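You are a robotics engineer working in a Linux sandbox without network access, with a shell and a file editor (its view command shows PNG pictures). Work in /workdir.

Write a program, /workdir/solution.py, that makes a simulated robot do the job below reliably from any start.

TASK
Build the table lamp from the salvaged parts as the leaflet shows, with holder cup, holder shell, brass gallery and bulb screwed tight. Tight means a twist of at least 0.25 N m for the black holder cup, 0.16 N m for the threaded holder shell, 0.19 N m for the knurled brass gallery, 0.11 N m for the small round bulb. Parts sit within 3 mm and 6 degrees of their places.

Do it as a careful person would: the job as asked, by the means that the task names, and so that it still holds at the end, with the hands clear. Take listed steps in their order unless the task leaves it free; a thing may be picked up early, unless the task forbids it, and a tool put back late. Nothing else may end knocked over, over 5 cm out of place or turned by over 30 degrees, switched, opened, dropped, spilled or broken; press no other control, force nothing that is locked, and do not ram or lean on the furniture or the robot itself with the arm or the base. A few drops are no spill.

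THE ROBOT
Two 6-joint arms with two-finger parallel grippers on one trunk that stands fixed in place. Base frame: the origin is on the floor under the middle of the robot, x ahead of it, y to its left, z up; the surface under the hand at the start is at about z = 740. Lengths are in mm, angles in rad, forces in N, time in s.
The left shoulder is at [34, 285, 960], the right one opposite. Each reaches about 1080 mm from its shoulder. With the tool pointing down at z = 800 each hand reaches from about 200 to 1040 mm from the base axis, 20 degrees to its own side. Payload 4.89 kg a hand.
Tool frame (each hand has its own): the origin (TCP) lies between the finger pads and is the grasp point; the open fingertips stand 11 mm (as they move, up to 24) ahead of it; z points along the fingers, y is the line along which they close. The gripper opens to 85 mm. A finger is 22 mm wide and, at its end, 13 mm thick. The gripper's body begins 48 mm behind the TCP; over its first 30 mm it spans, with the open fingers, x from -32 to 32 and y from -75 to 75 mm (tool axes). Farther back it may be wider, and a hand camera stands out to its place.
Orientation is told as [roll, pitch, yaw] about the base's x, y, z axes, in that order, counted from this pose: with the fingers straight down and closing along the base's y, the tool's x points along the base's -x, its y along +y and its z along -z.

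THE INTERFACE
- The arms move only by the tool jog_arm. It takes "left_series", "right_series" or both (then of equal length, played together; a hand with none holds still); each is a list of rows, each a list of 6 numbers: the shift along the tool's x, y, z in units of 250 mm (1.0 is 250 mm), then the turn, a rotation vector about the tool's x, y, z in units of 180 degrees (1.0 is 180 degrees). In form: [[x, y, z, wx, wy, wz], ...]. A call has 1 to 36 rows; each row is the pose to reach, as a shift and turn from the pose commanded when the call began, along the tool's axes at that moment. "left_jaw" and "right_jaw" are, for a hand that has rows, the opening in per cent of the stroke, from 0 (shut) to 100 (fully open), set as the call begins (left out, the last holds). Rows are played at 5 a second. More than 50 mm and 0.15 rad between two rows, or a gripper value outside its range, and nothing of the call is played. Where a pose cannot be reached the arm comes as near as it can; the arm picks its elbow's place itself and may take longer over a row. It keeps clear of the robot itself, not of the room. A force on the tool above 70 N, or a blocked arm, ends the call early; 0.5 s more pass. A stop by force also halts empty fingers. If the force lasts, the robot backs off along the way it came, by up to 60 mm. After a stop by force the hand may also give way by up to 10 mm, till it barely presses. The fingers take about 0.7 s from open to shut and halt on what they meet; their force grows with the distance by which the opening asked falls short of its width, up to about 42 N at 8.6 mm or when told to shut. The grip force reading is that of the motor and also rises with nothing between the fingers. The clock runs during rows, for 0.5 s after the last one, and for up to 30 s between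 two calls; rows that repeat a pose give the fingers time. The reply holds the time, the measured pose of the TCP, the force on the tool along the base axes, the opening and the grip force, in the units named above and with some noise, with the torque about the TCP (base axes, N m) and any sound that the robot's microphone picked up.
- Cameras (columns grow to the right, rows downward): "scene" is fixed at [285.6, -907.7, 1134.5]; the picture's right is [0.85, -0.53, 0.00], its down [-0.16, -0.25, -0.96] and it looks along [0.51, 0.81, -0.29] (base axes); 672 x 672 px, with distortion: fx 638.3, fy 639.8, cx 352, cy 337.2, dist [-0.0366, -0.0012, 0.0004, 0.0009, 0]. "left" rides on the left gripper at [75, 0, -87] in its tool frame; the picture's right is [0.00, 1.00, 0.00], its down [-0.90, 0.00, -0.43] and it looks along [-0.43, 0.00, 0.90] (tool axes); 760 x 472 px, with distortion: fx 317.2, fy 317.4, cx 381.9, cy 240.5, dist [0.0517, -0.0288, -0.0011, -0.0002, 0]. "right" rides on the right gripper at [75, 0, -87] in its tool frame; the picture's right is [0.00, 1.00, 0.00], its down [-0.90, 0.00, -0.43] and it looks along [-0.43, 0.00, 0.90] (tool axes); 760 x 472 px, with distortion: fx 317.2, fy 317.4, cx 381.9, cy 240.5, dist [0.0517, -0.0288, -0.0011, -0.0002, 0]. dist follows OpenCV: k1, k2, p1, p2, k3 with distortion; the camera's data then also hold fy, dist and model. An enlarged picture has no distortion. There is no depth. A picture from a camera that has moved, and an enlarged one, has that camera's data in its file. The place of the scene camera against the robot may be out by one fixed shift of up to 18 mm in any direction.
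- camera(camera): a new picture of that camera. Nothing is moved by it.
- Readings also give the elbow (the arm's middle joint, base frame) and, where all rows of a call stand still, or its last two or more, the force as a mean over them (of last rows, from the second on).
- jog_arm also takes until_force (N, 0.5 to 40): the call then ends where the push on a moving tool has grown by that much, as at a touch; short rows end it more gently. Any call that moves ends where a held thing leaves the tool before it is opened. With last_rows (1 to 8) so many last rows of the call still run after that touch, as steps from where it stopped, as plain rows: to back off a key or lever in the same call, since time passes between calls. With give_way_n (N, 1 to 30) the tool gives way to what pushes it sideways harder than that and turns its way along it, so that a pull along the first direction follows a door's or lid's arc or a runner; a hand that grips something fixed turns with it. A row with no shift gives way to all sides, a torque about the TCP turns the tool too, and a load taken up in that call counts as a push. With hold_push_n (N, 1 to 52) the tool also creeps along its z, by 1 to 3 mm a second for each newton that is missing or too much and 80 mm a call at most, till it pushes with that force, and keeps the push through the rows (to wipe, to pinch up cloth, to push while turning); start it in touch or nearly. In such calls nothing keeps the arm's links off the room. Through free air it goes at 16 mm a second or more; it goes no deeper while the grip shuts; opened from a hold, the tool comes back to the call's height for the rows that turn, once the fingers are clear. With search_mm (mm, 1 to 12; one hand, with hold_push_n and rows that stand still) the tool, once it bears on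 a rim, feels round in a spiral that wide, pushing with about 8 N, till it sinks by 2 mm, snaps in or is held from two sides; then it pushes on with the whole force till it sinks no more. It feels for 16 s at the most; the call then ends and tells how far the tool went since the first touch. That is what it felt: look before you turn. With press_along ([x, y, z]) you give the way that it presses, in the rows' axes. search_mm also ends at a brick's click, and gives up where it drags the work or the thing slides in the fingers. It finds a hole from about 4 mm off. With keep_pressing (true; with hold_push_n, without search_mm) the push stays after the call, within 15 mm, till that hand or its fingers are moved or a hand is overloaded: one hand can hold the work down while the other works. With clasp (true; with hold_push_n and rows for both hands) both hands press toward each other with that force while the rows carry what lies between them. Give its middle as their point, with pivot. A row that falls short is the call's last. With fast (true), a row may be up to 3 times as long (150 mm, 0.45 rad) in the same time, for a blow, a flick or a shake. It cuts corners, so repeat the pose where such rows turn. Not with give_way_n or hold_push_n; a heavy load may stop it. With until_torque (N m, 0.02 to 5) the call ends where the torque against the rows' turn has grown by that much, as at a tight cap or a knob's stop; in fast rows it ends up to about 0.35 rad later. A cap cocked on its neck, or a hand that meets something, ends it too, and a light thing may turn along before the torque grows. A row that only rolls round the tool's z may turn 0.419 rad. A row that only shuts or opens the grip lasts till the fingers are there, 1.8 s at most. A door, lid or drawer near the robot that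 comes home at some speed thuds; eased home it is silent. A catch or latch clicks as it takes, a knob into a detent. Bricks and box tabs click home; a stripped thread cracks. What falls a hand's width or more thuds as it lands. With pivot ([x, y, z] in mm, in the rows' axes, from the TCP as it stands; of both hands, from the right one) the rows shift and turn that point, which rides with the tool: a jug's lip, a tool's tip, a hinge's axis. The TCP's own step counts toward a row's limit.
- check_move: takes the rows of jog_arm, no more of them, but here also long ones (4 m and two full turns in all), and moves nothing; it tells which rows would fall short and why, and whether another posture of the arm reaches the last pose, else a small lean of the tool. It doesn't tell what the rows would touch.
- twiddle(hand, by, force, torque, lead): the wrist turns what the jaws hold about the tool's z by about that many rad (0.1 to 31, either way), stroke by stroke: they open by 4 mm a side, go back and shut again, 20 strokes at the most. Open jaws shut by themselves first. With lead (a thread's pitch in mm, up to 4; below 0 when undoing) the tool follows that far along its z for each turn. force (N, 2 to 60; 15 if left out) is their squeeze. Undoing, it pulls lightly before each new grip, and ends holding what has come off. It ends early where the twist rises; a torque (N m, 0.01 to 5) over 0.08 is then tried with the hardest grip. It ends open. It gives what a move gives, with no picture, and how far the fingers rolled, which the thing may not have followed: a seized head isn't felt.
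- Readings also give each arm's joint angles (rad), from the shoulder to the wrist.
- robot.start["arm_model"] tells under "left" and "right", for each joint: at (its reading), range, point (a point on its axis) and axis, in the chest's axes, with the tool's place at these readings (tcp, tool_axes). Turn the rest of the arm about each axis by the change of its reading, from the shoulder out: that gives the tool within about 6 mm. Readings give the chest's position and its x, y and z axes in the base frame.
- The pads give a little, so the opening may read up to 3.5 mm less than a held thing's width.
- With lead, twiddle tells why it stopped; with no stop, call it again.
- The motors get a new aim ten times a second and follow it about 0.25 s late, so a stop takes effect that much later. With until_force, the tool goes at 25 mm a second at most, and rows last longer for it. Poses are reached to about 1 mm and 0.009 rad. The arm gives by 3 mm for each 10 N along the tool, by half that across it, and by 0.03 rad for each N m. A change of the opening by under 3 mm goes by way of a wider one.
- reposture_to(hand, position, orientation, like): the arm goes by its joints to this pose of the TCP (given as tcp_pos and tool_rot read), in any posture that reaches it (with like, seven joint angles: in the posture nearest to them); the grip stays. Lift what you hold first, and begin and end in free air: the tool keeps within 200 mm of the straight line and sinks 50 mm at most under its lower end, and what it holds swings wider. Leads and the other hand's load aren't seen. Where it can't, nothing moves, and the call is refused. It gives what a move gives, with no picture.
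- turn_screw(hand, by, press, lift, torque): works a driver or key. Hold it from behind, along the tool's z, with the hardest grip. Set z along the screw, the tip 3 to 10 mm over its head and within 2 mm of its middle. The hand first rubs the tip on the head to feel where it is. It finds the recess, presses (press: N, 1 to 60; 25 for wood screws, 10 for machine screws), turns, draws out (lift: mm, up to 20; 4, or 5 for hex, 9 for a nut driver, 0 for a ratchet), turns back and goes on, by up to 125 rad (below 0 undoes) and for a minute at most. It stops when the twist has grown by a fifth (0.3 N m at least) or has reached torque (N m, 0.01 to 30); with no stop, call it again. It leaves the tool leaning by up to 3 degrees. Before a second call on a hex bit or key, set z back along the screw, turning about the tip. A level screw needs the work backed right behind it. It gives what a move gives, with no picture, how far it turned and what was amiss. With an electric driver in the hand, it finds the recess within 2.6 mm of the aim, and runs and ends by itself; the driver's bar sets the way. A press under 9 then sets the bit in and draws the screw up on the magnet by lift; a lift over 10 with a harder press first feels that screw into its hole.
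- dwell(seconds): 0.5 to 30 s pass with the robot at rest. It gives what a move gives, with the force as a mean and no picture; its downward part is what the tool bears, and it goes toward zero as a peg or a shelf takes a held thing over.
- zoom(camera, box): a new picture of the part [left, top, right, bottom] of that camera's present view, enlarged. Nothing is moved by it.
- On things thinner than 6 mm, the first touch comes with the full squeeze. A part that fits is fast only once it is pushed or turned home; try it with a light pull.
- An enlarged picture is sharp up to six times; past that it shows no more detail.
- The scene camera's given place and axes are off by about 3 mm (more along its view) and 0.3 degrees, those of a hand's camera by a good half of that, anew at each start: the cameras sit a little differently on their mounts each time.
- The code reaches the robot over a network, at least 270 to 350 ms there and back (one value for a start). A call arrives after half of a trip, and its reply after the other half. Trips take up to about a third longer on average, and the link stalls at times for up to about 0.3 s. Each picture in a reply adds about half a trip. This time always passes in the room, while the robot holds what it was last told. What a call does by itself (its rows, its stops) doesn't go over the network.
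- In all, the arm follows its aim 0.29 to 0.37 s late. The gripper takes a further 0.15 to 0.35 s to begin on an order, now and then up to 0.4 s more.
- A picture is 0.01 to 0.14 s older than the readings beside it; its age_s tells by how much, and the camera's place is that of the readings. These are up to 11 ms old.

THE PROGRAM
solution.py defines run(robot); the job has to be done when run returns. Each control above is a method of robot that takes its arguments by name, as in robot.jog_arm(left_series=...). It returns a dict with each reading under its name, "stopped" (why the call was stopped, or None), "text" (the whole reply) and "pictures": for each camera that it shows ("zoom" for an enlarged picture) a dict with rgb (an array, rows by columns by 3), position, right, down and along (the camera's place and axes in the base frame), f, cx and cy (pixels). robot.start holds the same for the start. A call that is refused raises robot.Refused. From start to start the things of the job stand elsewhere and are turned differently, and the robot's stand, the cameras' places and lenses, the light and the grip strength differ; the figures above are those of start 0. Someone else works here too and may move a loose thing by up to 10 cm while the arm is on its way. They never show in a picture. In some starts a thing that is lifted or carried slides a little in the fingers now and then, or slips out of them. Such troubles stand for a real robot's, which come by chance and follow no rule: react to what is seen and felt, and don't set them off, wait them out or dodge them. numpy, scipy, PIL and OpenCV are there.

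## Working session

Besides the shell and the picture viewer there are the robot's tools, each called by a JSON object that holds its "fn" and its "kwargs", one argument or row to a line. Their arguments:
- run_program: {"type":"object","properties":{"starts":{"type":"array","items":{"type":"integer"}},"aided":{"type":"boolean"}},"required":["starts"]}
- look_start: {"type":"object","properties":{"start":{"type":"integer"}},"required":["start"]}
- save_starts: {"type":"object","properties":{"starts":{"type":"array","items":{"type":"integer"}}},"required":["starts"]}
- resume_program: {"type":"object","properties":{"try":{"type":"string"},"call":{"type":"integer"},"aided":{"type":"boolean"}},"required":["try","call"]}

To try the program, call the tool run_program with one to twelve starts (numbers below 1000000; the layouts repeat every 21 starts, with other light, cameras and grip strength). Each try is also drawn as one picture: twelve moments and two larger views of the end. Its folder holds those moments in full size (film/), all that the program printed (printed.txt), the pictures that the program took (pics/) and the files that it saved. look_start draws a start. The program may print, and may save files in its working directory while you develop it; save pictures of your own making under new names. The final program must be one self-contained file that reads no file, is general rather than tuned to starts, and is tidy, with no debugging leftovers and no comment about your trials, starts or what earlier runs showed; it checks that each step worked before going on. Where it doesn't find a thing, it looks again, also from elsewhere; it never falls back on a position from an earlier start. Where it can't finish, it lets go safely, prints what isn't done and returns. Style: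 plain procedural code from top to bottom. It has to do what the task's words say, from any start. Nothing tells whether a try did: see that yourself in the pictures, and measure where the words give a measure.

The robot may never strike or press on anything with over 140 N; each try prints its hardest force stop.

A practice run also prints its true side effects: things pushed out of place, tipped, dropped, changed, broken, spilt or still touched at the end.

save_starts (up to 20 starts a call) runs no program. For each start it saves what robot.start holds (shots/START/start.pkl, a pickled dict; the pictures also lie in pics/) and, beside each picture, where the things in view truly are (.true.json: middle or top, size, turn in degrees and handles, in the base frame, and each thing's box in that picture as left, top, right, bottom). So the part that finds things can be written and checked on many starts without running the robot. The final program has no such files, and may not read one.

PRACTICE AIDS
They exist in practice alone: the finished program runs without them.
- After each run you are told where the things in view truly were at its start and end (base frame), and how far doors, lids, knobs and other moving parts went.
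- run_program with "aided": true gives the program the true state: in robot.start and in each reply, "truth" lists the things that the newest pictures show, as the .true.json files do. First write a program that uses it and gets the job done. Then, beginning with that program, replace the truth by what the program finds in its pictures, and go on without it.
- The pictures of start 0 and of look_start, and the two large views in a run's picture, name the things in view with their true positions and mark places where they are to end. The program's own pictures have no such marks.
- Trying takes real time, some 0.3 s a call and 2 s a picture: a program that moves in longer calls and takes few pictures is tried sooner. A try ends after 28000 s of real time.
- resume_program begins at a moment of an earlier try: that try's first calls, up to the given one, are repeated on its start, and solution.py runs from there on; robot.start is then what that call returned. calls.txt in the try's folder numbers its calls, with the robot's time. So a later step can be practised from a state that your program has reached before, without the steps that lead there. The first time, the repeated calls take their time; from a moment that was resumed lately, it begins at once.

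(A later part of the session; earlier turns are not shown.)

```bash
cd /workdir && ls && cat build.sh && wc -l src/*.py && cat src/a_parts.py src/f_move.py
```

```text
build.sh
data
dev
mont.py
pics
runs
shots
solution.py
src
src_v1
src_v2
src_v3
start0
truth.py
#!/bin/sh
# usage: build.sh [extra files...]  (no argument: the plain program)
cd /workdir; cat src/[a-z]_*.py "$@" > solution.py; python3 -m pyflakes solution.py 2>/dev/null; python3 -c "import ast;ast.parse(open('solution.py').read())"; wc -l solution.py
   92 src/a_parts.py
  244 src/b_vision.py
   81 src/c_find.py
   70 src/d_kin.py
  166 src/e_plan.py
  147 src/f_move.py
  398 src/g_task.py
 1198 total
"""Builds the table lamp: finds the parts with the hand cameras, threads them on in the leaflet's
order, screws cup, shell, gallery and bulb tight and sets the shade on top.

Lengths are in mm. A pose is [x, y, z, azimuth, tilt], the angles in degrees; with a tilt the
fingers lean toward the camera's side, so that the camera is on top.
"""
import cv2
import numpy as np
from scipy import ndimage
from scipy.spatial.distance import cdist
from scipy.spatial.transform import Rotation

TABLE = 740.0
UP = np.array([0.0, 0.0, 1.0])
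HANDS = {"left": 1, "right": -1}


def arc(radius, height, half_width, half_height, first, last):
    angles = np.radians(np.linspace(first, last, 13))
    return list(zip(radius + half_width * np.cos(angles), height + half_height * np.sin(angles)))


# The parts in the leaflet's order. All are round; outline lists (radius, height) from the bottom up.
# width: what the jaws read on it. tips: how far over its bottom the fingertips end, upright and tilted.
# tilts: the hand's tilts that clear the rod. entry, rest, seat: heights over the table at which its
# bottom meets the lamp, may be let go and is home. turns: the length of its thread.
# mark: colour, radius and height of a ring that tells its top from its bottom. lying: its lean on its side.
# torque: the twist that makes it tight and the one to aim for, in N m.
PARTS = {
    "base": dict(colour="dark", outline=[(63.3, 0), (65, 4), (65, 8), (55, 13), (40, 17), (20, 21), (5, 22)],
                 width=9.6, tips=(112, 108), tilts=(0, 35, 50), seat=0),
    "foot cup": dict(colour="brass", outline=[(26.5, 0), (26.8, 1), (26.8, 9), (22, 10), (15, 11.5), (6.5, 12)],
                     width=52.8, tips=(1.5, 1.5), tilts=(50, 55), entry=152, seat=22),
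    "barrel": dict(colour="oak", outline=[(14.5, 0), (17.3, 4), (19, 10), (19.3, 15.4), (17.6, 20), (14.7, 24)],
                   width=38.5, tips=(3, 3), tilts=(40, 50), entry=152, seat=34),
    "reel": dict(colour="brown", outline=[(22.5, 0), (24.6, 2), (25.3, 5), (25.1, 23.3), (25, 26), (22.5, 28)],
                 width=51.5, tips=(3, 3), tilts=(40, 50), entry=152, seat=58),
    "disc": dict(colour="white", outline=[(18, 0), (19.9, 1.5), (20, 12), (18, 14)],
                 width=39.3, tips=(2, 2), tilts=(0, 35, 50), entry=152, seat=86),
    "ball": dict(colour="green", outline=arc(5.6, 14.4, 13.6, 13.1, -85, 85),
                 width=38.1, tips=(3, 3), tilts=(0, 35, 50), entry=152, seat=100),
    "sleeve": dict(colour="brass", outline=[(10, 0), (11, 1), (11, 13), (10, 14)],
                   width=22.0, tips=(2, 2), tilts=(0, 35, 50), entry=152, seat=128),
    "holder cup": dict(colour="dark", outline=[(11, 0), (17.9, 6.8), (20.4, 20.8), (17.2, 29)],
                       width=40.2, tips=(6, 5), tilts=(0, 35, 50), entry=152, rest=146, seat=142,
                       turns=4.0, torque=(0.25, 0.35)),
    "insert": dict(colour="porcelain", outline=[(14, 0), (15, 1), (15, 25), (14, 26)],
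                   width=30.1, tips=(14, 14), tilts=(0, 35, 50), entry=171, rest=157, seat=152,
                   mark=("brass", 9.5, 26)),
    "shell": dict(colour="dark", outline=[(20.2, 0), (22, 10), (22.9, 13.5), (20.6, 36), (19.2, 38.6)],
                  width=40.9, tips=(16, 15), tilts=(0, 35, 50), entry=178, rest=169, seat=164,
                  turns=3.0, torque=(0.16, 0.24), mark=("dark", 22, 13)),
    "gallery": dict(colour="brass", outline=[(28.3, 0), (28.9, 9), (25, 16.6)],
                    width=57.4, tips=(2, 1.5), tilts=(0, 35, 50), entry=202, rest=185, seat=179,
                    turns=2.5, torque=(0.19, 0.27)),
    "bulb": dict(colour="white", outline=arc(0, 49.9, 22.4, 22.6, -50, 85),
                 width=44.4, tips=(31, 31), tilts=(0, 35, 50), entry=202, rest=189, seat=181,
                 turns=2.0, torque=(0.11, 0.17), mark=("white", 8, 15), lying=79),
    "shade": dict(colour="cream", outline=[(28.8, 0), (29, 79.5)],
                  width=57.8, tips=(50, 48), tilts=(0, 35, 50), entry=253, seat=189),
}
SAME_BOTH_WAYS = ("barrel", "reel", "disc", "ball", "sleeve", "shade")
ROD_TOP = 152
CONTRAST = np.array([[1, 1, 1], [6, -6, 0], [0, 6, -6]], np.float32).T
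MOUNT_SPREAD = np.array([2, 2, 2, .004, .004, .004])


def radius(name):
    return max(r for r, _ in PARTS[name]["outline"])


def height(name):
    return max(z for _, z in PARTS[name]["outline"])


def extent(name):
    """The radius of a ball that holds the part, however it lies."""
    return np.hypot(radius(name), height(name) / 2)


# What the program knows as it goes along.
robot = None
reading = {}       # the newest readings
mount_error = {hand: np.zeros(6) for hand in HANDS}   # each hand camera's shift and turn on its mount
table_tint = {}    # the table's colour in each hand camera
spots = {}         # the bottom's middle of the base and of each part that is still loose
doubtful = set()   # the loose parts that have moved, and so may have fallen over
ruled_out = {name: [] for name in PARTS}   # spots where a closer look didn't show the part
built = []         # the parts that are on the lamp
turned = {}        # how many turns each threaded part has made
clutter = []       # other things on the table, as posts
load = {}          # what is being carried: hand, name, tilt and its bottom's offset in the tool frame


# ---------------------------------------------------------------- moving

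def note(reply):
    """Keeps a reply's readings and tells whether the call was stopped early."""
    reading.update((key, value) for key, value in reply.items() if key != "pictures")
    return bool(reply["stopped"])


def tool_of(hand):
    """The measured TCP and tool axes."""
    axes = Rotation.from_euler("xyz", reading[hand + "_tool_rot"]).as_matrix() * [-1, 1, -1]
    return np.array(reading[hand + "_tcp_pos"], float), axes


def pose_of(hand):
    tcp, axes = tool_of(hand)
    angles = np.degrees([np.arctan2(-axes[0, 1], axes[1, 1]), np.arctan2(axes[2, 0], -axes[2, 2])])
    return unwound(hand, np.r_[tcp, angles])


def gap_of(hand):
    return reading[hand + "_finger_gap"]


def doubt(name):
    if name != "base":
        doubtful.add(name)


def jog(hand, rows, jaws=None, **options):
    """Plays rows on one hand, with the jaws set to that many mm. Tells whether it was stopped early."""
    if jaws is not None:
        options[hand + "_jaw"] = float(np.clip(jaws / 0.85, 0, 100))
    stopped = note(robot.jog_arm(**{hand + "_series": np.asarray(rows, float).tolist()}, **options))
    if load.get("hand") == hand and gap_of(hand) < 0.75 * PARTS[load["name"]]["width"]:
        name = load["name"]
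        load.clear()
        doubt(name)
        raise RuntimeError("the %s slipped out of the fingers" % name)
    return stopped


def set_jaws(hand, gap):
    jog(hand, np.zeros((1, 6)), jaws=gap)


def steps_through(poses, step=40):
    """Poses along straight lines through the given ones, each within one row of the one before."""
    path = []
    for start, end in zip(poses, poses[1:]):
        count = int(np.ceil(max(np.linalg.norm((end - start)[:3]) / step, np.linalg.norm((end - start)[3:]) / 7, 1)))
        path += [start + (end - start) * k / count for k in range(1, count + 1)]


def go(hand, *poses, step=40, jaws=None, **options):
    """Moves straight through the poses. Tells whether something stopped it."""
    path = steps_through([pose_of(hand), *poses], step)
    for first in range(0, len(path), 20):
        tcp, axes = tool_of(hand)
        part = np.vstack([steps_through([pose_of(hand), path[first]], 1.1 * step), path[first + 1:first + 20]])
        turns = Rotation.from_matrix(axes.T @ tool_axes(part)).as_rotvec()
        stopped = jog(hand, np.c_[(part[:, :3] - tcp) @ axes / 250, turns / np.pi], jaws=jaws, **options)
        if stopped or np.linalg.norm(tool_of(hand)[0] - part[-1, :3]) > 20:
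            return True
    return False


def settle(hand, pose, within=0.5):
    """Goes to a pose nearby and corrects till the readings agree with it."""
    for _ in range(5):
        off = pose_of(hand) - pose
        if np.linalg.norm(off[:2]) < within and abs(off[2]) < 1.5 * within and abs(off[3:]).max() < 0.5:
            return
        go(hand, pose)


def raised(hand, pose, level):
    """The pose at this level or higher, drawn toward the shoulder as far as the reach demands."""
    pose = shifted(pose, UP * max(level - pose[2], 0))
    inward = (shoulder(hand) - pose[:3]) * [1, 1, 0]
    for _ in range(30):
        if arm_at(hand, pose)[0] < 20:
            pose = shifted(pose, 10 * inward / np.linalg.norm(inward))
    return unwound(hand, pose)


def routes(hand, start, goal, levels):
    """Ways up, across and down at each level: straight, and by a place near the robot where it can turn."""
    for level in levels:
        up, down = raised(hand, start, level), raised(hand, goal, level)
        hub = np.r_[720, (up[1] + down[1]) / 2 * 0.6 + 120 * HANDS[hand], max(up[2], down[2])]
        yield [up, down, goal]
        for tilt in (goal[4], 0):
            yield [up, np.r_[hub, (up[3] + down[3]) / 2, tilt], down, goal]
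            yield [up, *(unwound(hand, np.r_[hub, np.clip(end[3], -130, 130), tilt]) for end in (up, down)), down, goal]


def load_points():
    """The carried thing's surface in the tool frame."""
    return load["offset"] + solid(load["name"]) @ tool_axes(np.array([0, 0, 0, 0, load["tilt"]]))


def travel(hand, goal, jaws=85, low=False):
    """Moves up, over everything and down to the goal, with the other arm out of the way."""
    other = next(name for name in HANDS if name != hand)
    if np.linalg.norm(pose_of(other)[:3] - parking(other)[:3]) > 30 and np.any(goal != parking(hand)):
        travel(other, parking(other))
    start, goal, carried = pose_of(hand), unwound(hand, goal), np.zeros((0, 3))
    levels = TABLE + np.r_[[35, 75, 125] * low, lamp_top() + np.array([60, 25, 110])]
    if load.get("hand") == hand:
        carried, jaws = load_points()[::5], None
        levels = levels + np.linalg.norm(carried, axis=1).max() - 25
    gap, obstacles = max(gap_of(hand), jaws or 0), posts()
    enough = min(15, clearance(hand, np.array([start, goal]), gap, obstacles, carried).min() - 3)
    most_room, best = -np.inf, None
    for route in routes(hand, start, goal, levels):
        room = clearance(hand, steps_through([start, *route], 20), gap, obstacles, carried).min()
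        if room > most_room:
            most_room, best = room, route
        if room >= max(enough, 0):
            break
    if most_room < min(enough, 0) or arm_at(hand, goal)[0] < 0:
        raise RuntimeError("there is no clear way for the %s arm" % hand)
    if go(hand, *best, jaws=jaws):
        raise RuntimeError("the %s arm was stopped on its way: %s" % (hand, reading["stopped"]))


def parking(hand):
    return np.array([480, 480 * HANDS[hand], 1100, 0, 0], float)


def look(hand, point=None, half_width=None):
    """A new view from the hand's camera: all of it, or enlarged to half_width (mm) around a point."""
    tcp, axes = tool_of(hand)
    if point is None:
        picture = robot.camera(camera=hand)["pictures"][hand]
    else:
        lens = robot.start["pictures"][hand]
        size = np.array(lens["rgb"].shape[1::-1])
        x, y, depth = CAMERA_AXES @ ((point - tcp) @ axes - CAMERA)
        half = np.clip(lens["f"] * half_width / depth / size[1], 0.09, 0.5) * size
        middle = np.clip(lens["f"] * np.array([x, y]) / depth + [lens["cx"], lens["cy"]], half, size - half)
        picture = robot.zoom(camera=hand, box=np.r_[middle - half, middle + half].astype(int).tolist())["pictures"]["zoom"]
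    return make_view(hand, picture, tcp, axes, gap_of(hand))
```

```bash
cd /workdir && cat src/g_task.py
```

```text
# ---------------------------------------------------------------- keeping track of things

SURVEY = np.array([(780, 240, 1080, -130, 30), (820, 380, 1080, -70, 10), (740, 320, 1080, 0, 10),
                   (800, 120, 1080, 130, 30), (760, 400, 1080, 130, 20)], float)


def learn_table_tint(views):
    points = np.mgrid[720:950:10, -450:450:10, TABLE:TABLE + 1].T[0]
    for hand in HANDS:
        seen = [tints(view, project(view, points))[in_sight(view, project(view, points))]
                for view in views if view["hand"] == hand]
        table_tint[hand] = np.median(np.concatenate(seen), 0)


def map_clutter(views):
    """Turns all on the table that is neither bare table nor a part into posts."""
    bare, top = table_top(views)
    top = ndimage.binary_erosion(top, iterations=4)
    other = top & ~bare
    for name, spot in spots.items():
        other &= np.linalg.norm(GRID - spot[:2], axis=2) > radius(name) + 10
    other = ndimage.binary_opening(other, iterations=2)
    depth = np.cumsum(other, 0) - np.maximum.accumulate(np.cumsum(other, 0) * ~other, 0)
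    heights = np.minimum(10 + 2 * CELL * ndimage.maximum_filter(depth, (5, 31)), 280)
    labels, count = ndimage.label(other)
    small = np.bincount(labels.ravel())[labels] * CELL ** 2 < 80 ** 2
    heights = np.where(small, 35, heights)
    clutter[:] = [(*GRID[i, j], 10, TABLE + heights[i, j]) for i, j in np.argwhere(other) if i % 4 == 0 and j % 4 == 0]
    table_room[:] = ndimage.distance_transform_edt(top & ~other) * CELL


def survey(offset):
    """Looks over the table with both hands and finds the base, the loose parts and all that is in the way."""
    views = []
    for hand, side in HANDS.items():
        for pose in SURVEY:
            travel(hand, shifted(pose, [offset, 0, 0]) * [1, side, 1, side, 1])
            views.append(look(hand))
    names = [name for name in PARTS if name not in built and name != load.get("name")]
    if not table_tint:
        learn_table_tint(views)
        for least in (0.2, 0.3):
            calibrate_cameras(views, find_parts(names, views, least=least))
    found = find_parts(names, views)
    for name in names:
        if name not in found or np.linalg.norm(found[name] - spots.get(name, found[name])) > 6:
            doubt(name)
    spots.update(found)
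    map_clutter(views)


def need(*names):
    """Makes sure that it is known where these things stand, looking again from elsewhere if it isn't."""
    for offset in (0, -50, 40, None):
        missing = [name for name in names if name not in spots]
        if not missing:
            return True
        if offset is None:
            raise LookupError("can't find the " + " and the ".join(missing))
        survey(offset)


def still_there(name, view):
    """Measures a thing's spot anew in a view and tells whether it is about the same.

    If the thing is gone, it is looked for in all that the camera sees.
    """
    if edges(name, view, spots[name], 2)["seen"].mean() < 0.4:
        return True
    spot, share = fit_outline(name, [view], spots[name], reach=6)
    if share > 0.35 and np.linalg.norm(spot - spots[name]) < 8:
        spots[name] = spot
        return True
    del spots[name]
    spots.update(find_parts([name], [look(view["hand"])], taken=list(spots.values())))
    doubt(name)
    return False


def check_lamp(hand):
    if not still_there("base", look(hand, spots["base"], 90)):
        raise RuntimeError("the lamp has been moved")


def hidden_by_lamp(middle, half_width, poses):
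    """For each pose, whether the lamp stands between the camera and a place beside the lamp."""
    sight = middle + np.multiply.outer(np.linspace(0, 1, 20), poses[:, :3] + tool_axes(poses) @ CAMERA - middle)
    beside = np.linalg.norm(sight[..., :2] - spots["base"][:2], axis=2)
    return ((beside < np.minimum(half_width + 10, beside[0] - 5)) & (sight[..., 2] < TABLE + lamp_top() + 20)).any(0)


def views_around(middle, half_width):
    """Enlarged views of a point from up to three sides, taken one by one as they are asked for."""
    beside = holding_pose(np.array([25, 0, 178]), middle, TURNS, -30)
    hands = sorted(HANDS, key=lambda hand: np.linalg.norm(pose_of(hand)[:3] - middle))
    for side in sorted(np.split(beside, 3), key=lambda side: abs(side[6, 3] - pose_of(hands[0])[3])):
        cost = np.where(hidden_by_lamp(middle, half_width, side), np.inf, 0.1 * abs(side[:, 3] - side[6, 3]))
        plans = [(*best_turn(hand, [side], 85, posts(), cost), hand) for hand in hands]
        score, pose, hand = max(plans, key=lambda plan: plan[0] + 10 * (plan[2] == hands[0]))
        if score > 10:
            travel(hand, pose)
            yield look(hand, middle, half_width)


def seen_on_lamp(name):
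    """Tells whether the part is seen to sit on the lamp at the right height."""
    part = PARTS[name]
    bottom = spots["base"] + UP * part["rest" if "turns" in part else "seat"]
    for view in views_around(bottom + UP * height(name) / 2, extent(name) + 15):
        spot, share = fit_outline(name, [view], bottom, reach=4, springs=(30, 30, 0.02))
        if marked(name, view, bottom) > 0.7 or share > 0.45 and abs(spot[2] - bottom[2]) < 3:
            return True
        check_lamp(view["hand"])
    return False


# ---------------------------------------------------------------- handling

def close_on(hand, name, grip, bottom, lean=0):
    """Lowers the open hand to the grip pose and shuts it. Tells whether it has the thing."""
    if not go(hand, shifted(grip, UP * 2), until_force=8):
        settle(hand, grip, 0.7)
        set_jaws(hand, 0)
        if abs(gap_of(hand) - PARTS[name]["width"]) < (6 if lean else 3):
            tcp, axes = tool_of(hand)
            load.update(hand=hand, name=name, tilt=grip[4] + lean, offset=(bottom - tcp) @ axes * [1, 0, 1])
            del spots[name]
            return True
        set_jaws(hand, opening(name))
    doubt(name)
    go(hand, shifted(grip, UP * hover_height(name)))
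    return False


def pick_up(hand, name, grip):
    """Goes to the thing, checks on the way down that it is still there, and grips it. Tells whether it has it."""
    turn, tilt = grip[3:]
    travel(hand, shifted(grip, UP * hover_height(name)), jaws=opening(name))
    if not still_there(name, look(hand)):
        return False
    near = (ROD_TOP if name == "base" else height(name)) + 10 - PARTS[name]["tips"][bool(tilt)]
    stopped = go(hand, holding_pose(grip_offset(name, tilt), spots[name] + UP * near, turn, tilt), step=20)
    if stopped or not still_there(name, look(hand, spots[name] + UP * height(name) / 2, radius(name) + 20)):
        go(hand, shifted(grip, UP * hover_height(name)))
        return False
    grip = holding_pose(grip_offset(name, tilt), spots[name], turn, tilt)
    settle(hand, shifted(grip, UP * near), 1.0)
    return close_on(hand, name, grip, spots[name])


def load_spot():
    tcp, axes = tool_of(load["hand"])
    return tcp + axes @ load["offset"]


def measure_load():
    """Looks where the carried part is in the fingers now; it may have slid down in them."""
    hand, name = load["hand"], load["name"]
    view = look(hand, load_spot() + UP * height(name) / 2, radius(name) + height(name) / 4 + 12)
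    sideways = 0.05 if load["tilt"] else 3
    fits = [fit_outline(name, [view], load_spot() - UP * slide, 5, (sideways, sideways, 0.05)) for slide in (0, 6)]
    spot, share = max(fits, key=lambda fit: fit[1])
    if share > 0.3:
        tcp, axes = tool_of(hand)
        load["offset"] = (spot - tcp) @ axes


def let_go(hand, name, clear_level):
    """Opens the jaws and draws the hand back till the fingertips are above clear_level."""
    load.clear()
    set_jaws(hand, min(PARTS[name]["width"] + 12, 85))
    pose = pose_of(hand)
    if pose[4] > 10:
        pose = shifted(pose, -45 * tool_axes(pose)[:, 2])
        go(hand, pose, step=15)
    go(hand, shifted(pose, UP * max(clear_level + 25 - pose[2], 0)), step=25)


def set_down(places):
    """Sets the carried thing on the first of these spots that the hand reaches, as upright as the hand can turn it."""
    hand, name, tilt = load["hand"], load["name"], min(load["tilt"], 65)
    axes = tool_axes(np.array([0, 0, 0, 0, tilt]))
    points = load_points() @ axes.T
    foot = np.r_[points.mean(0)[:2], points[:, 2].min()] @ axes
    for spot in places:
        score, pose = plan_pick(hand, name, spot, tilt, foot)
        if score > -np.inf:
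            break
    else:
        raise RuntimeError("there is no free place for the " + name)
    go(hand, shifted(pose_of(hand), UP * 15), step=8)
    travel(hand, shifted(pose, UP * 15), low=True)
    go(hand, shifted(pose, -UP * 8), step=3, until_force=6)
    spots[name] = spot
    let_go(hand, name, TABLE + (ROD_TOP if name == "base" else height(name)))


def stand_up(name):
    """Looks closely at a part that has moved. If it has fallen, it is turned toward upright and set down again."""
    views = list(views_around(spots[name] + UP * radius(name), extent(name) + 25))
    spot, share = fit_posture(name, views, spots[name]) if views else (None, 0)
    if share < 0.5:
        return ruled_out[name].append(spots.pop(name))
    spots[name], lean = under_middle(name, spot), np.degrees(np.arccos(np.clip(axis_of(spot)[2], -1, 1)))
    if lean < 10 and spot[2] < TABLE + 4:
        return doubtful.remove(name)
    score, hand, grip = plan_righting(name, spot, lean)
    if score == -np.inf:
        raise LookupError("can't get at the fallen " + name)
    travel(hand, shifted(grip, UP * 70), jaws=opening(name))
    settle(hand, shifted(grip, UP * min(extent(name) + 15, 70)), 1.0)
    if close_on(hand, name, grip, spot[:3], lean):
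        inward = (spot[:3] + [780, 0, TABLE]) / 2
        set_down(free_spots(name, inward, 70) + free_spots(name, inward))


def shift(name, suits):
    """Moves a thing to the nearest spot with which suits() holds. Tells whether there is such a spot."""
    plan = plan_shift(name, suits) if name != "base" or "ball" not in built else None
    if plan and name in doubtful:
        stand_up(name)
    elif plan and pick_up(plan[0], name, plan[1]):
        set_down([plan[2]])
    return bool(plan)


def make_way(name):
    """Moves the part, the lamp or a neighbour of theirs, so that the part can be taken to the lamp."""
    def suits():
        return plan_transfer(name, spots["base"])[0] > 15 and lamp_in_reach(2)

    if shift(name, suits):
        return
    for other in sorted(spots, key=lambda other: np.linalg.norm(spots[other] - spots[name]))[1:]:
        spot = spots[other]
        if other != "base":
            spots[other] = spot + [0, 5000, 0]
        helps = other == "base" or suits()
        spots[other] = spot
        if helps and shift(other, suits):
            return
    raise LookupError("can't get at the " + name)


# ---------------------------------------------------------------- building

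def lower_onto_lamp():
    """Lowers the carried part till it rests, feeling for the way where it bears on a rim. Tells whether it does."""
    hand, part = load["hand"], PARTS[load["name"]]
    entry, rest = TABLE + part["entry"], TABLE + part.get("rest", part["seat"])
    touched = go(hand, shifted(pose_of(hand), UP * (entry - 7 - load_spot()[2])), step=3, until_force=4)
    for searches in range(4):
        if rest + 2 < load_spot()[2] < entry - 3.5 or not (touched or searches):
            go(hand, shifted(pose_of(hand), UP * (rest - 10 - load_spot()[2])), step=5, until_force=6, give_way_n=2)
        if load_spot()[2] < rest + 3 or searches == 3:
            return load_spot()[2] < rest + 3
        jog(hand, np.zeros((5, 6)), hold_push_n=8, search_mm=4, press_along=(-UP @ tool_of(hand)[1]).tolist())


def put_on():
    """Carries the part over the lamp, sets it on and lets go."""
    hand, name, tilt = load["hand"], load["name"], load["tilt"]
    part = PARTS[name]
    go(hand, shifted(pose_of(hand), UP * hover_height(name)), step=20)
    for _ in range(4):
        need("base")
        score, home = plan_place(hand, name, spots["base"], tilt)
        if score == -np.inf:
            break
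        over = holding_pose(load["offset"], spots["base"] + UP * (part["entry"] + 22), home[3], tilt)
        travel(hand, shifted(over, 110 * backward(over)))
        if not still_there("base", look(hand, spots["base"], 90)):
            continue
        measure_load()
        go(hand, holding_pose(load["offset"], spots["base"] + UP * (part["entry"] + 15), home[3], tilt))
        settle(hand, holding_pose(load["offset"], spots["base"] + UP * (part["entry"] + 5), home[3], tilt), 0.4)
        if lower_onto_lamp():
            return let_go(hand, name, TABLE + max(lamp_top(), top_on_lamp(name)))
        go(hand, shifted(pose_of(hand), UP * (TABLE + part["entry"] + 20 - load_spot()[2])), step=5, give_way_n=2)
    raise RuntimeError("the %s doesn't go on the lamp" % name)


def roll(hand, angle, row_angle=0.41, **options):
    """Rolls the hand about its own axis. Gives whether it was stopped early and the turns that it made."""
    rows = np.zeros((int(np.ceil(abs(angle) / row_angle)), 6))
    rows[:, 5] = np.linspace(0, angle, len(rows) + 1)[1:] / np.pi
    before = pose_of(hand)[3]
    return jog(hand, rows, **options), (before - pose_of(hand)[3]) / 360


def screw_tight(name):
    """Turns the part down stroke by stroke, each centred anew on the lamp, and then slowly up to its torque."""
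    part, offset = PARTS[name], grip_offset(name, 0)
    (tight, aim), wide = part["torque"], min(part["width"] + 16, 85)
    margin, hand = plan_screwing(name, spots["base"])
    if margin < 0:
        raise LookupError("the lamp is out of reach")
    over = holding_pose(offset, spots["base"] + UP * (part["rest"] + height(name) + 12 - part["tips"][0]), 0, 0)
    over[3] = 160 - arm_at(hand, over)[1]
    travel(hand, over, jaws=wide)
    stops = 0
    while turned.setdefault(name, 0.0) < part["turns"] + 2:
        check_lamp(hand)
        level = np.interp(turned[name], [0, part["turns"]], [part["rest"], part["seat"]])
        settle(hand, holding_pose(offset, spots["base"] + UP * level, over[3], 0))
        set_jaws(hand, 0)
        if abs(gap_of(hand) - part["width"]) > 3:
            raise RuntimeError("the fingers don't find the %s on the lamp" % name)
        if stops:
            stopped, stroke = roll(hand, 3.0, 0.1, hold_push_n=8, until_torque=aim)
        else:
            stopped, stroke = roll(hand, 5.55, hold_push_n=5, until_torque=0.7 * aim)
        twist = -reading[hand + "_torque"][2]
        stops = stops + 1 if stopped else 0
        turned[name] += stroke
        if stops > 1 and turned[name] < part["turns"] - 0.4:
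            turned[name] += roll(hand, -2 * np.pi * stroke - 0.01)[1]
            raise RuntimeError("the %s binds before it is home" % name)
        if stops > 3 or stops > 1 and twist > tight + 0.02:
            return let_go(hand, name, TABLE + lamp_top())
        set_jaws(hand, wide)
        roll(hand, -2 * np.pi * stroke - 0.01)
    raise LookupError("the %s turns without getting tight" % name)


def fetch(name):
    """Takes the part to the lamp, or first does what that needs."""
    need(name)
    if name in doubtful:
        return stand_up(name)
    if not lamp_in_reach(8) and shift("base", lambda: lamp_in_reach(20)):
        return
    score, hand, grip = plan_transfer(name, spots["base"])
    if score == -np.inf:
        make_way(name)
    elif pick_up(hand, name, grip):
        put_on()


def make_safe():
    """Sets down what is being carried, opens the jaws and lifts the hands gently clear of the lamp."""
    if load:
        set_down(free_spots(load["name"], load_spot()))
    for hand in HANDS:
        set_jaws(hand, min(gap_of(hand) + 14, 85))
        go(hand, raised(hand, pose_of(hand), TABLE + lamp_top() + 40), until_force=6)


def advance(name):
    """Takes the next step toward getting the part on the lamp and tight. Tells whether it is."""
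    need("base")
    if name not in built and name not in spots and seen_on_lamp(name):
        built.append(name)
    if name not in built:
        fetch(name)
    elif "turns" in PARTS[name]:
        screw_tight(name)
    return name in built


def park():
    for hand in HANDS:
        travel(hand, parking(hand))
    return True


def keep_at(step, *arguments, troubled=False):
    """Repeats a step till it tells that it is done, making things safe after each trouble."""
    for _ in range(24):
        try:
            if troubled:
                make_safe()
            troubled = False
            if step(*arguments):
                return True
        except (RuntimeError, robot.Refused) as trouble:
            print("Trying again:", trouble)
            troubled = True
    return False


def run(real_robot):
    global robot
    robot = real_robot
    note(robot.start)
    to_do = list(PARTS)[1:]
    try:
        keep_at(need, *PARTS)
        while to_do and keep_at(advance, to_do[0]):
            del to_do[0]
    except Exception as trouble:
        print("Stopped:", trouble)
    if not keep_at(park, troubled=bool(to_do)):
        to_do.append("taking the hands away")
    if to_do:
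        print("Not done:", ", ".join(to_do))
```

```bash
cd /workdir && cat src/e_plan.py src/d_kin.py
```

```text
# ---------------------------------------------------------------- planning

TURNS = np.arange(-180, 180, 10)


def unwound(hand, poses):
    """The same poses, their azimuths counted the way the last joint has to get there."""
    out = poses[..., :2] - shoulder(hand)[:2]
    near = np.degrees(np.arctan2(out[..., 1], out[..., 0])) + arm_at(hand, poses)[1]
    poses = np.array(poses, float)
    poses[..., 3] = near + (poses[..., 3] - near + 180) % 360 - 180
    return poses


def shifted(pose, by):
    pose = np.array(pose, float)
    pose[..., :3] += by
    return pose


def grip_offset(name, tilt):
    """Where the part's bottom is in the tool frame when it is held as planned."""
    part = PARTS[name]
    corner = np.array([-11.0 if tilt else 0.0, 0.0, fingertip(part["width"])])
    return corner - part["tips"][bool(tilt)] * UP @ tool_axes(np.array([0, 0, 0, 0, tilt]))


def holding_pose(offset, bottom, turn, tilt):
    """The pose, or one for each turn, that puts the point at offset in the tool frame on bottom."""
    pose = np.stack(np.broadcast_arrays(0.0, 0.0, 0.0, turn, tilt), -1)
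    return shifted(pose, bottom - tool_axes(pose) @ offset)


def backward(pose):
    """The level direction from the fingers to the wrist; none for an upright hand."""
    turn = np.radians(pose[..., 3])
    return np.stack([np.cos(turn), np.sin(turn), 0 * turn], -1) * (pose[..., 4:] > 10)


def opening(name):
    return min(PARTS[name]["width"] + 18, 85)


def hover_height(name):
    """How far over its grip the hand looks at a part."""
    return max(100, (ROD_TOP if name == "base" else height(name)) + 35) - PARTS[name]["tips"][0]


def stacked():
    """The parts that are on the lamp, or may be because it isn't known where else they are."""
    return [name for name in list(PARTS)[1:] if name not in spots and name != load.get("name")]


def top_on_lamp(name):
    return PARTS[name]["seat"] + height(name) + 8


def lamp_top():
    return max([ROD_TOP] + [top_on_lamp(name) for name in stacked()])


def posts(without=()):
    """All that stands on the table as upright cylinders [x, y, radius, top]."""
    found = [(*spot[:2], footprint(name), TABLE + (2 * extent(name) if name in doubtful else height(name)))
             for name, spot in spots.items() if name not in without]
    if "base" in spots and "base" not in without:
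        found.append((*spots["base"][:2], 5, TABLE + ROD_TOP))
        found += [(*spots["base"][:2], radius(name), TABLE + top_on_lamp(name)) for name in stacked()]
    return np.array(found + clutter).reshape(-1, 4)


def best_turn(hand, stations, gap, obstacles, cost=None):
    """Of poses for each turn at several stations: the roomiest turn's score and its pose at the first."""
    near = obstacles[np.linalg.norm(obstacles[:, :2] - stations[0][0, :2], axis=1) < 520]
    room = np.min([clearance(hand, poses, gap, near) for poses in stations], 0)
    spare = np.min([arm_at(hand, poses)[0] for poses in stations], 0)
    poses = unwound(hand, stations[0])
    cost = 0.02 * abs(poses[:, 3] - pose_of(hand)[3]) if cost is None else cost
    score = np.where(room > 3, np.minimum(room, 25) + 0.4 * np.minimum(spare, 30) - cost, -np.inf)
    return score.max(), poses[score.argmax()]


def plan_pick(hand, name, spot, tilt, offset=None):
    grip = holding_pose(grip_offset(name, tilt) if offset is None else offset, spot, TURNS, tilt)
    stations = [shifted(grip, UP * hover_height(name) * share) for share in (0, 0.3, 0.6, 1)]
    return best_turn(hand, stations, opening(name), posts(without=[name]))


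def plan_righting(name, spot, lean):
    """Score, hand and grip pose for a fallen part: across its axis, leaning toward its top as far as there is room."""
    axis, part = axis_of(spot), PARTS[name]
    waist = spot[:3] + axis * (part["tips"][1] + 12)
    turns = np.arange(-180, 180, 5)
    askew = abs(turns) * np.sin(np.radians(lean))
    turns, askew = turns[askew < 16] + np.degrees(np.arctan2(-axis[1], -axis[0])), askew[askew < 16]
    plans = []
    for tilt in range(-45, 51, 5):
        lowest = waist[2] - 6 * np.cos(np.radians(tilt)) - 11 * np.sin(np.radians(abs(tilt)))
        grip = holding_pose(UP * (fingertip(part["width"]) - 6), waist + UP * max(TABLE + 2 - lowest, 0), turns, tilt)
        for hand in HANDS:
            stations = [shifted(grip, UP * rise) for rise in (0, 30, 70)]
            score, pose = best_turn(hand, stations, opening(name), posts(without=[name]), 1.5 * askew)
            plans.append((score - abs(tilt + lean - 55), hand, pose))
    return max(plans, key=lambda plan: plan[0])


def plan_place(hand, name, lamp, tilt):
    part = PARTS[name]
    home = holding_pose(grip_offset(name, tilt), lamp + UP * part["seat"], TURNS, tilt)
    over = shifted(home, UP * (part["entry"] - part["seat"] + 20))
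    stations = [home, shifted(home, 45 * backward(home)), (home + over) / 2, over, shifted(over, 110 * backward(over))]
    return best_turn(hand, stations, opening(name), posts(without=[name, "base"]))


def plan_screwing(name, lamp):
    """The margin (mm) and the hand that best reaches the part on the lamp, upright and all the way round."""
    grip = holding_pose(grip_offset(name, 0), lamp + UP * PARTS[name]["rest"], TURNS, 0)
    over = shifted(grip, UP * (height(name) - PARTS[name]["tips"][0] + 12))
    margins = []
    for hand in HANDS:
        room = np.sort(clearance(hand, grip, opening(name), posts(without=[name, "base"])))[3]
        margins.append((min(room, arm_at(hand, over)[0].min() - 6), hand))
    return max(margins)


def lamp_in_reach(margin):
    return all(plan_screwing(name, spots["base"])[0] > margin for name in PARTS if "turns" in PARTS[name])


def plan_transfer(name, lamp):
    """The score, hand and grip pose with which the part is best taken to a lamp standing there."""
    plans = []
    for hand in HANDS:
        for rank, tilt in enumerate(PARTS[name]["tilts"]):
            pick, grip = plan_pick(hand, name, spots[name], tilt)
            if pick > -np.inf:
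                plans.append((min(pick, plan_place(hand, name, lamp, tilt)[0]) - 6 * rank, hand, grip))
    return max(plans, key=lambda plan: plan[0], default=(-np.inf, None, None))


def free_spots(name, near, margin=20):
    """Spots on the table with room for the thing, the nearest first."""
    room = table_room + 10
    for other, spot in spots.items():
        if other != name:
            room = np.minimum(room, np.linalg.norm(GRID - spot[:2], axis=2) - footprint(other))
    places = GRID[::5, ::5][room[::5, ::5] > footprint(name) + margin]
    return [np.r_[place, TABLE] for place in sorted(places, key=lambda place: np.linalg.norm(place - near[:2]))]


def plan_shift(name, suits):
    """Hand, grip pose and the nearest new spot for a thing such that suits() holds; None if there is none."""
    picks = [(*plan_pick(hand, name, spots[name], tilt), hand) for hand in HANDS for tilt in (0, 35, 50)]
    picks = sorted((pick for pick in picks if pick[0] > -np.inf), key=lambda pick: 0.2 * pick[1][4] - pick[0])
    old = spots[name]
    try:
        for spot in free_spots(name, old)[:400 if picks else 0]:
            spots[name] = spot
            if suits():
                for _, grip, hand in picks:
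                    if plan_pick(hand, name, spot, grip[4])[0] > 12:
                        return hand, grip, spot
    finally:
        spots[name] = old


# ---------------------------------------------------------------- reach and clearance

SHOULDER_Z, UPPER_ARM, FOREARM, ARM_OFFSET, WRIST_LINK, HAND_LENGTH = 960, 425, 392, 134, 100, 242
ROLL_LIMIT = 168
CAMERA = np.array([75.0, 0.0, -87.0])
CAMERA_AXES = np.array([[0, 1, 0], [-0.903, 0, -0.43], [-0.43, 0, 0.903]])


def tool_axes(pose):
    """The tool's axes as columns, for one pose or many."""
    turn, tilt = np.radians(pose[..., 3]), np.radians(pose[..., 4])
    side = np.stack([-np.sin(turn), np.cos(turn), 0 * turn], -1)
    ahead = np.stack([-np.cos(turn) * np.sin(tilt), -np.sin(turn) * np.sin(tilt), -np.cos(tilt)], -1)
    return np.stack([np.cross(side, ahead), side, ahead], -1)


def shoulder(hand):
    return np.array([60.0, 420.0 * HANDS[hand], SHOULDER_Z])


def arm_at(hand, poses):
    """For each pose: the reach to spare, the last joint's roll, and points along wrist and forearm."""
    axes = tool_axes(poses)
    wrist = poses[..., :3] - HAND_LENGTH * axes[..., 2]
    out = wrist - shoulder(hand)
    heading = np.arctan2(out[..., 1], out[..., 0]) + HANDS[hand] * np.arcsin(
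        ARM_OFFSET / np.maximum(np.hypot(out[..., 0], out[..., 1]), ARM_OFFSET))
    across = np.stack([-np.sin(heading), np.cos(heading), 0 * heading], -1)
    link = np.cross(axes[..., 2], across)
    link /= np.linalg.norm(link, axis=-1, keepdims=True)
    knuckle = wrist - WRIST_LINK * link
    joint = knuckle + HANDS[hand] * ARM_OFFSET * across
    span = np.linalg.norm(joint - shoulder(hand), axis=-1, keepdims=True)
    along = (joint - shoulder(hand)) / span
    bend = np.arccos(np.clip((span ** 2 + FOREARM ** 2 - UPPER_ARM ** 2) / (2 * span * FOREARM), -1, 1))
    to_elbow = np.sin(bend) * np.cross(along, across) - np.cos(bend) * along
    roll = np.degrees(np.arctan2(-(axes[..., 1] * link).sum(-1), -(axes[..., 0] * link).sum(-1)))
    points = [knuckle + 50 * link, knuckle - 15 * link] + [knuckle + (joint - knuckle) * way for way in (.3, .6, .9, 1.1)]
    points += [joint + way * to_elbow for way in (70, 140, 210)]
    return np.minimum(UPPER_ARM + FOREARM - span[..., 0], span[..., 0] - 230), roll, np.stack(points, -2)


def hand_balls(gap):
    """Balls [x, y, z, radius] in the tool frame that make up fingers, gripper and camera."""
    tip = fingertip(gap)
    balls = [(0, 0, -84, 36), (0, 0, -125, 45), (0, 0, -170, 42), (0, 0, -215, 44), (0, 0, -255, 46),
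             (84, 0, -106, 22), (55, 0, -122, 14), (-48, 0, -125, 22)]
    for side in (-1, 1):
        balls += [(x, side * (gap / 2 + 6.5), tip - back, 6.5) for x in (-5, 5) for back in (6.5, 18, 30)]
        balls += [(0, side * (gap / 2 + 14), tip - 46, 14), (0, side * (gap / 4 + 37), -62, 18)]
    return np.array(balls)


def clearance(hand, poses, gap, posts, carried=np.zeros((0, 3))):
    """The least distance from hand, arm and carried points (tool frame) to the posts, for each pose.

    Posts are upright cylinders [x, y, radius, top]. The table counts for all but fingers and load.
    It is -100 where a pose is out of reach or too near the other arm.
    """
    balls = np.vstack([hand_balls(gap), np.c_[carried, np.full(len(carried), 3)]])
    spare, roll, arm = arm_at(hand, poses)
    centres = np.concatenate([poses[:, None, :3] + balls[:, :3] @ tool_axes(poses).transpose(0, 2, 1), arm], 1)
    sizes = np.r_[balls[:, 3], np.full(arm.shape[1], 56)]
    beside = cdist(centres[..., :2].reshape(-1, 2), posts[:, :2]).reshape(*centres.shape[:2], -1) - posts[:, 2]
    distance = np.hypot(np.maximum(beside, 0), np.maximum(centres[..., 2:] - posts[:, 3], 0)).min(2, initial=200)
    distance = np.minimum(distance, np.where(sizes > 10, centres[..., 2] - TABLE, 200))
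    allowed = (spare > 6) & (abs(roll) < ROLL_LIMIT) & (HANDS[hand] * centres[..., 1].T > -370).all(0)
    return np.where(allowed, (distance - sizes).min(1), -100)
```

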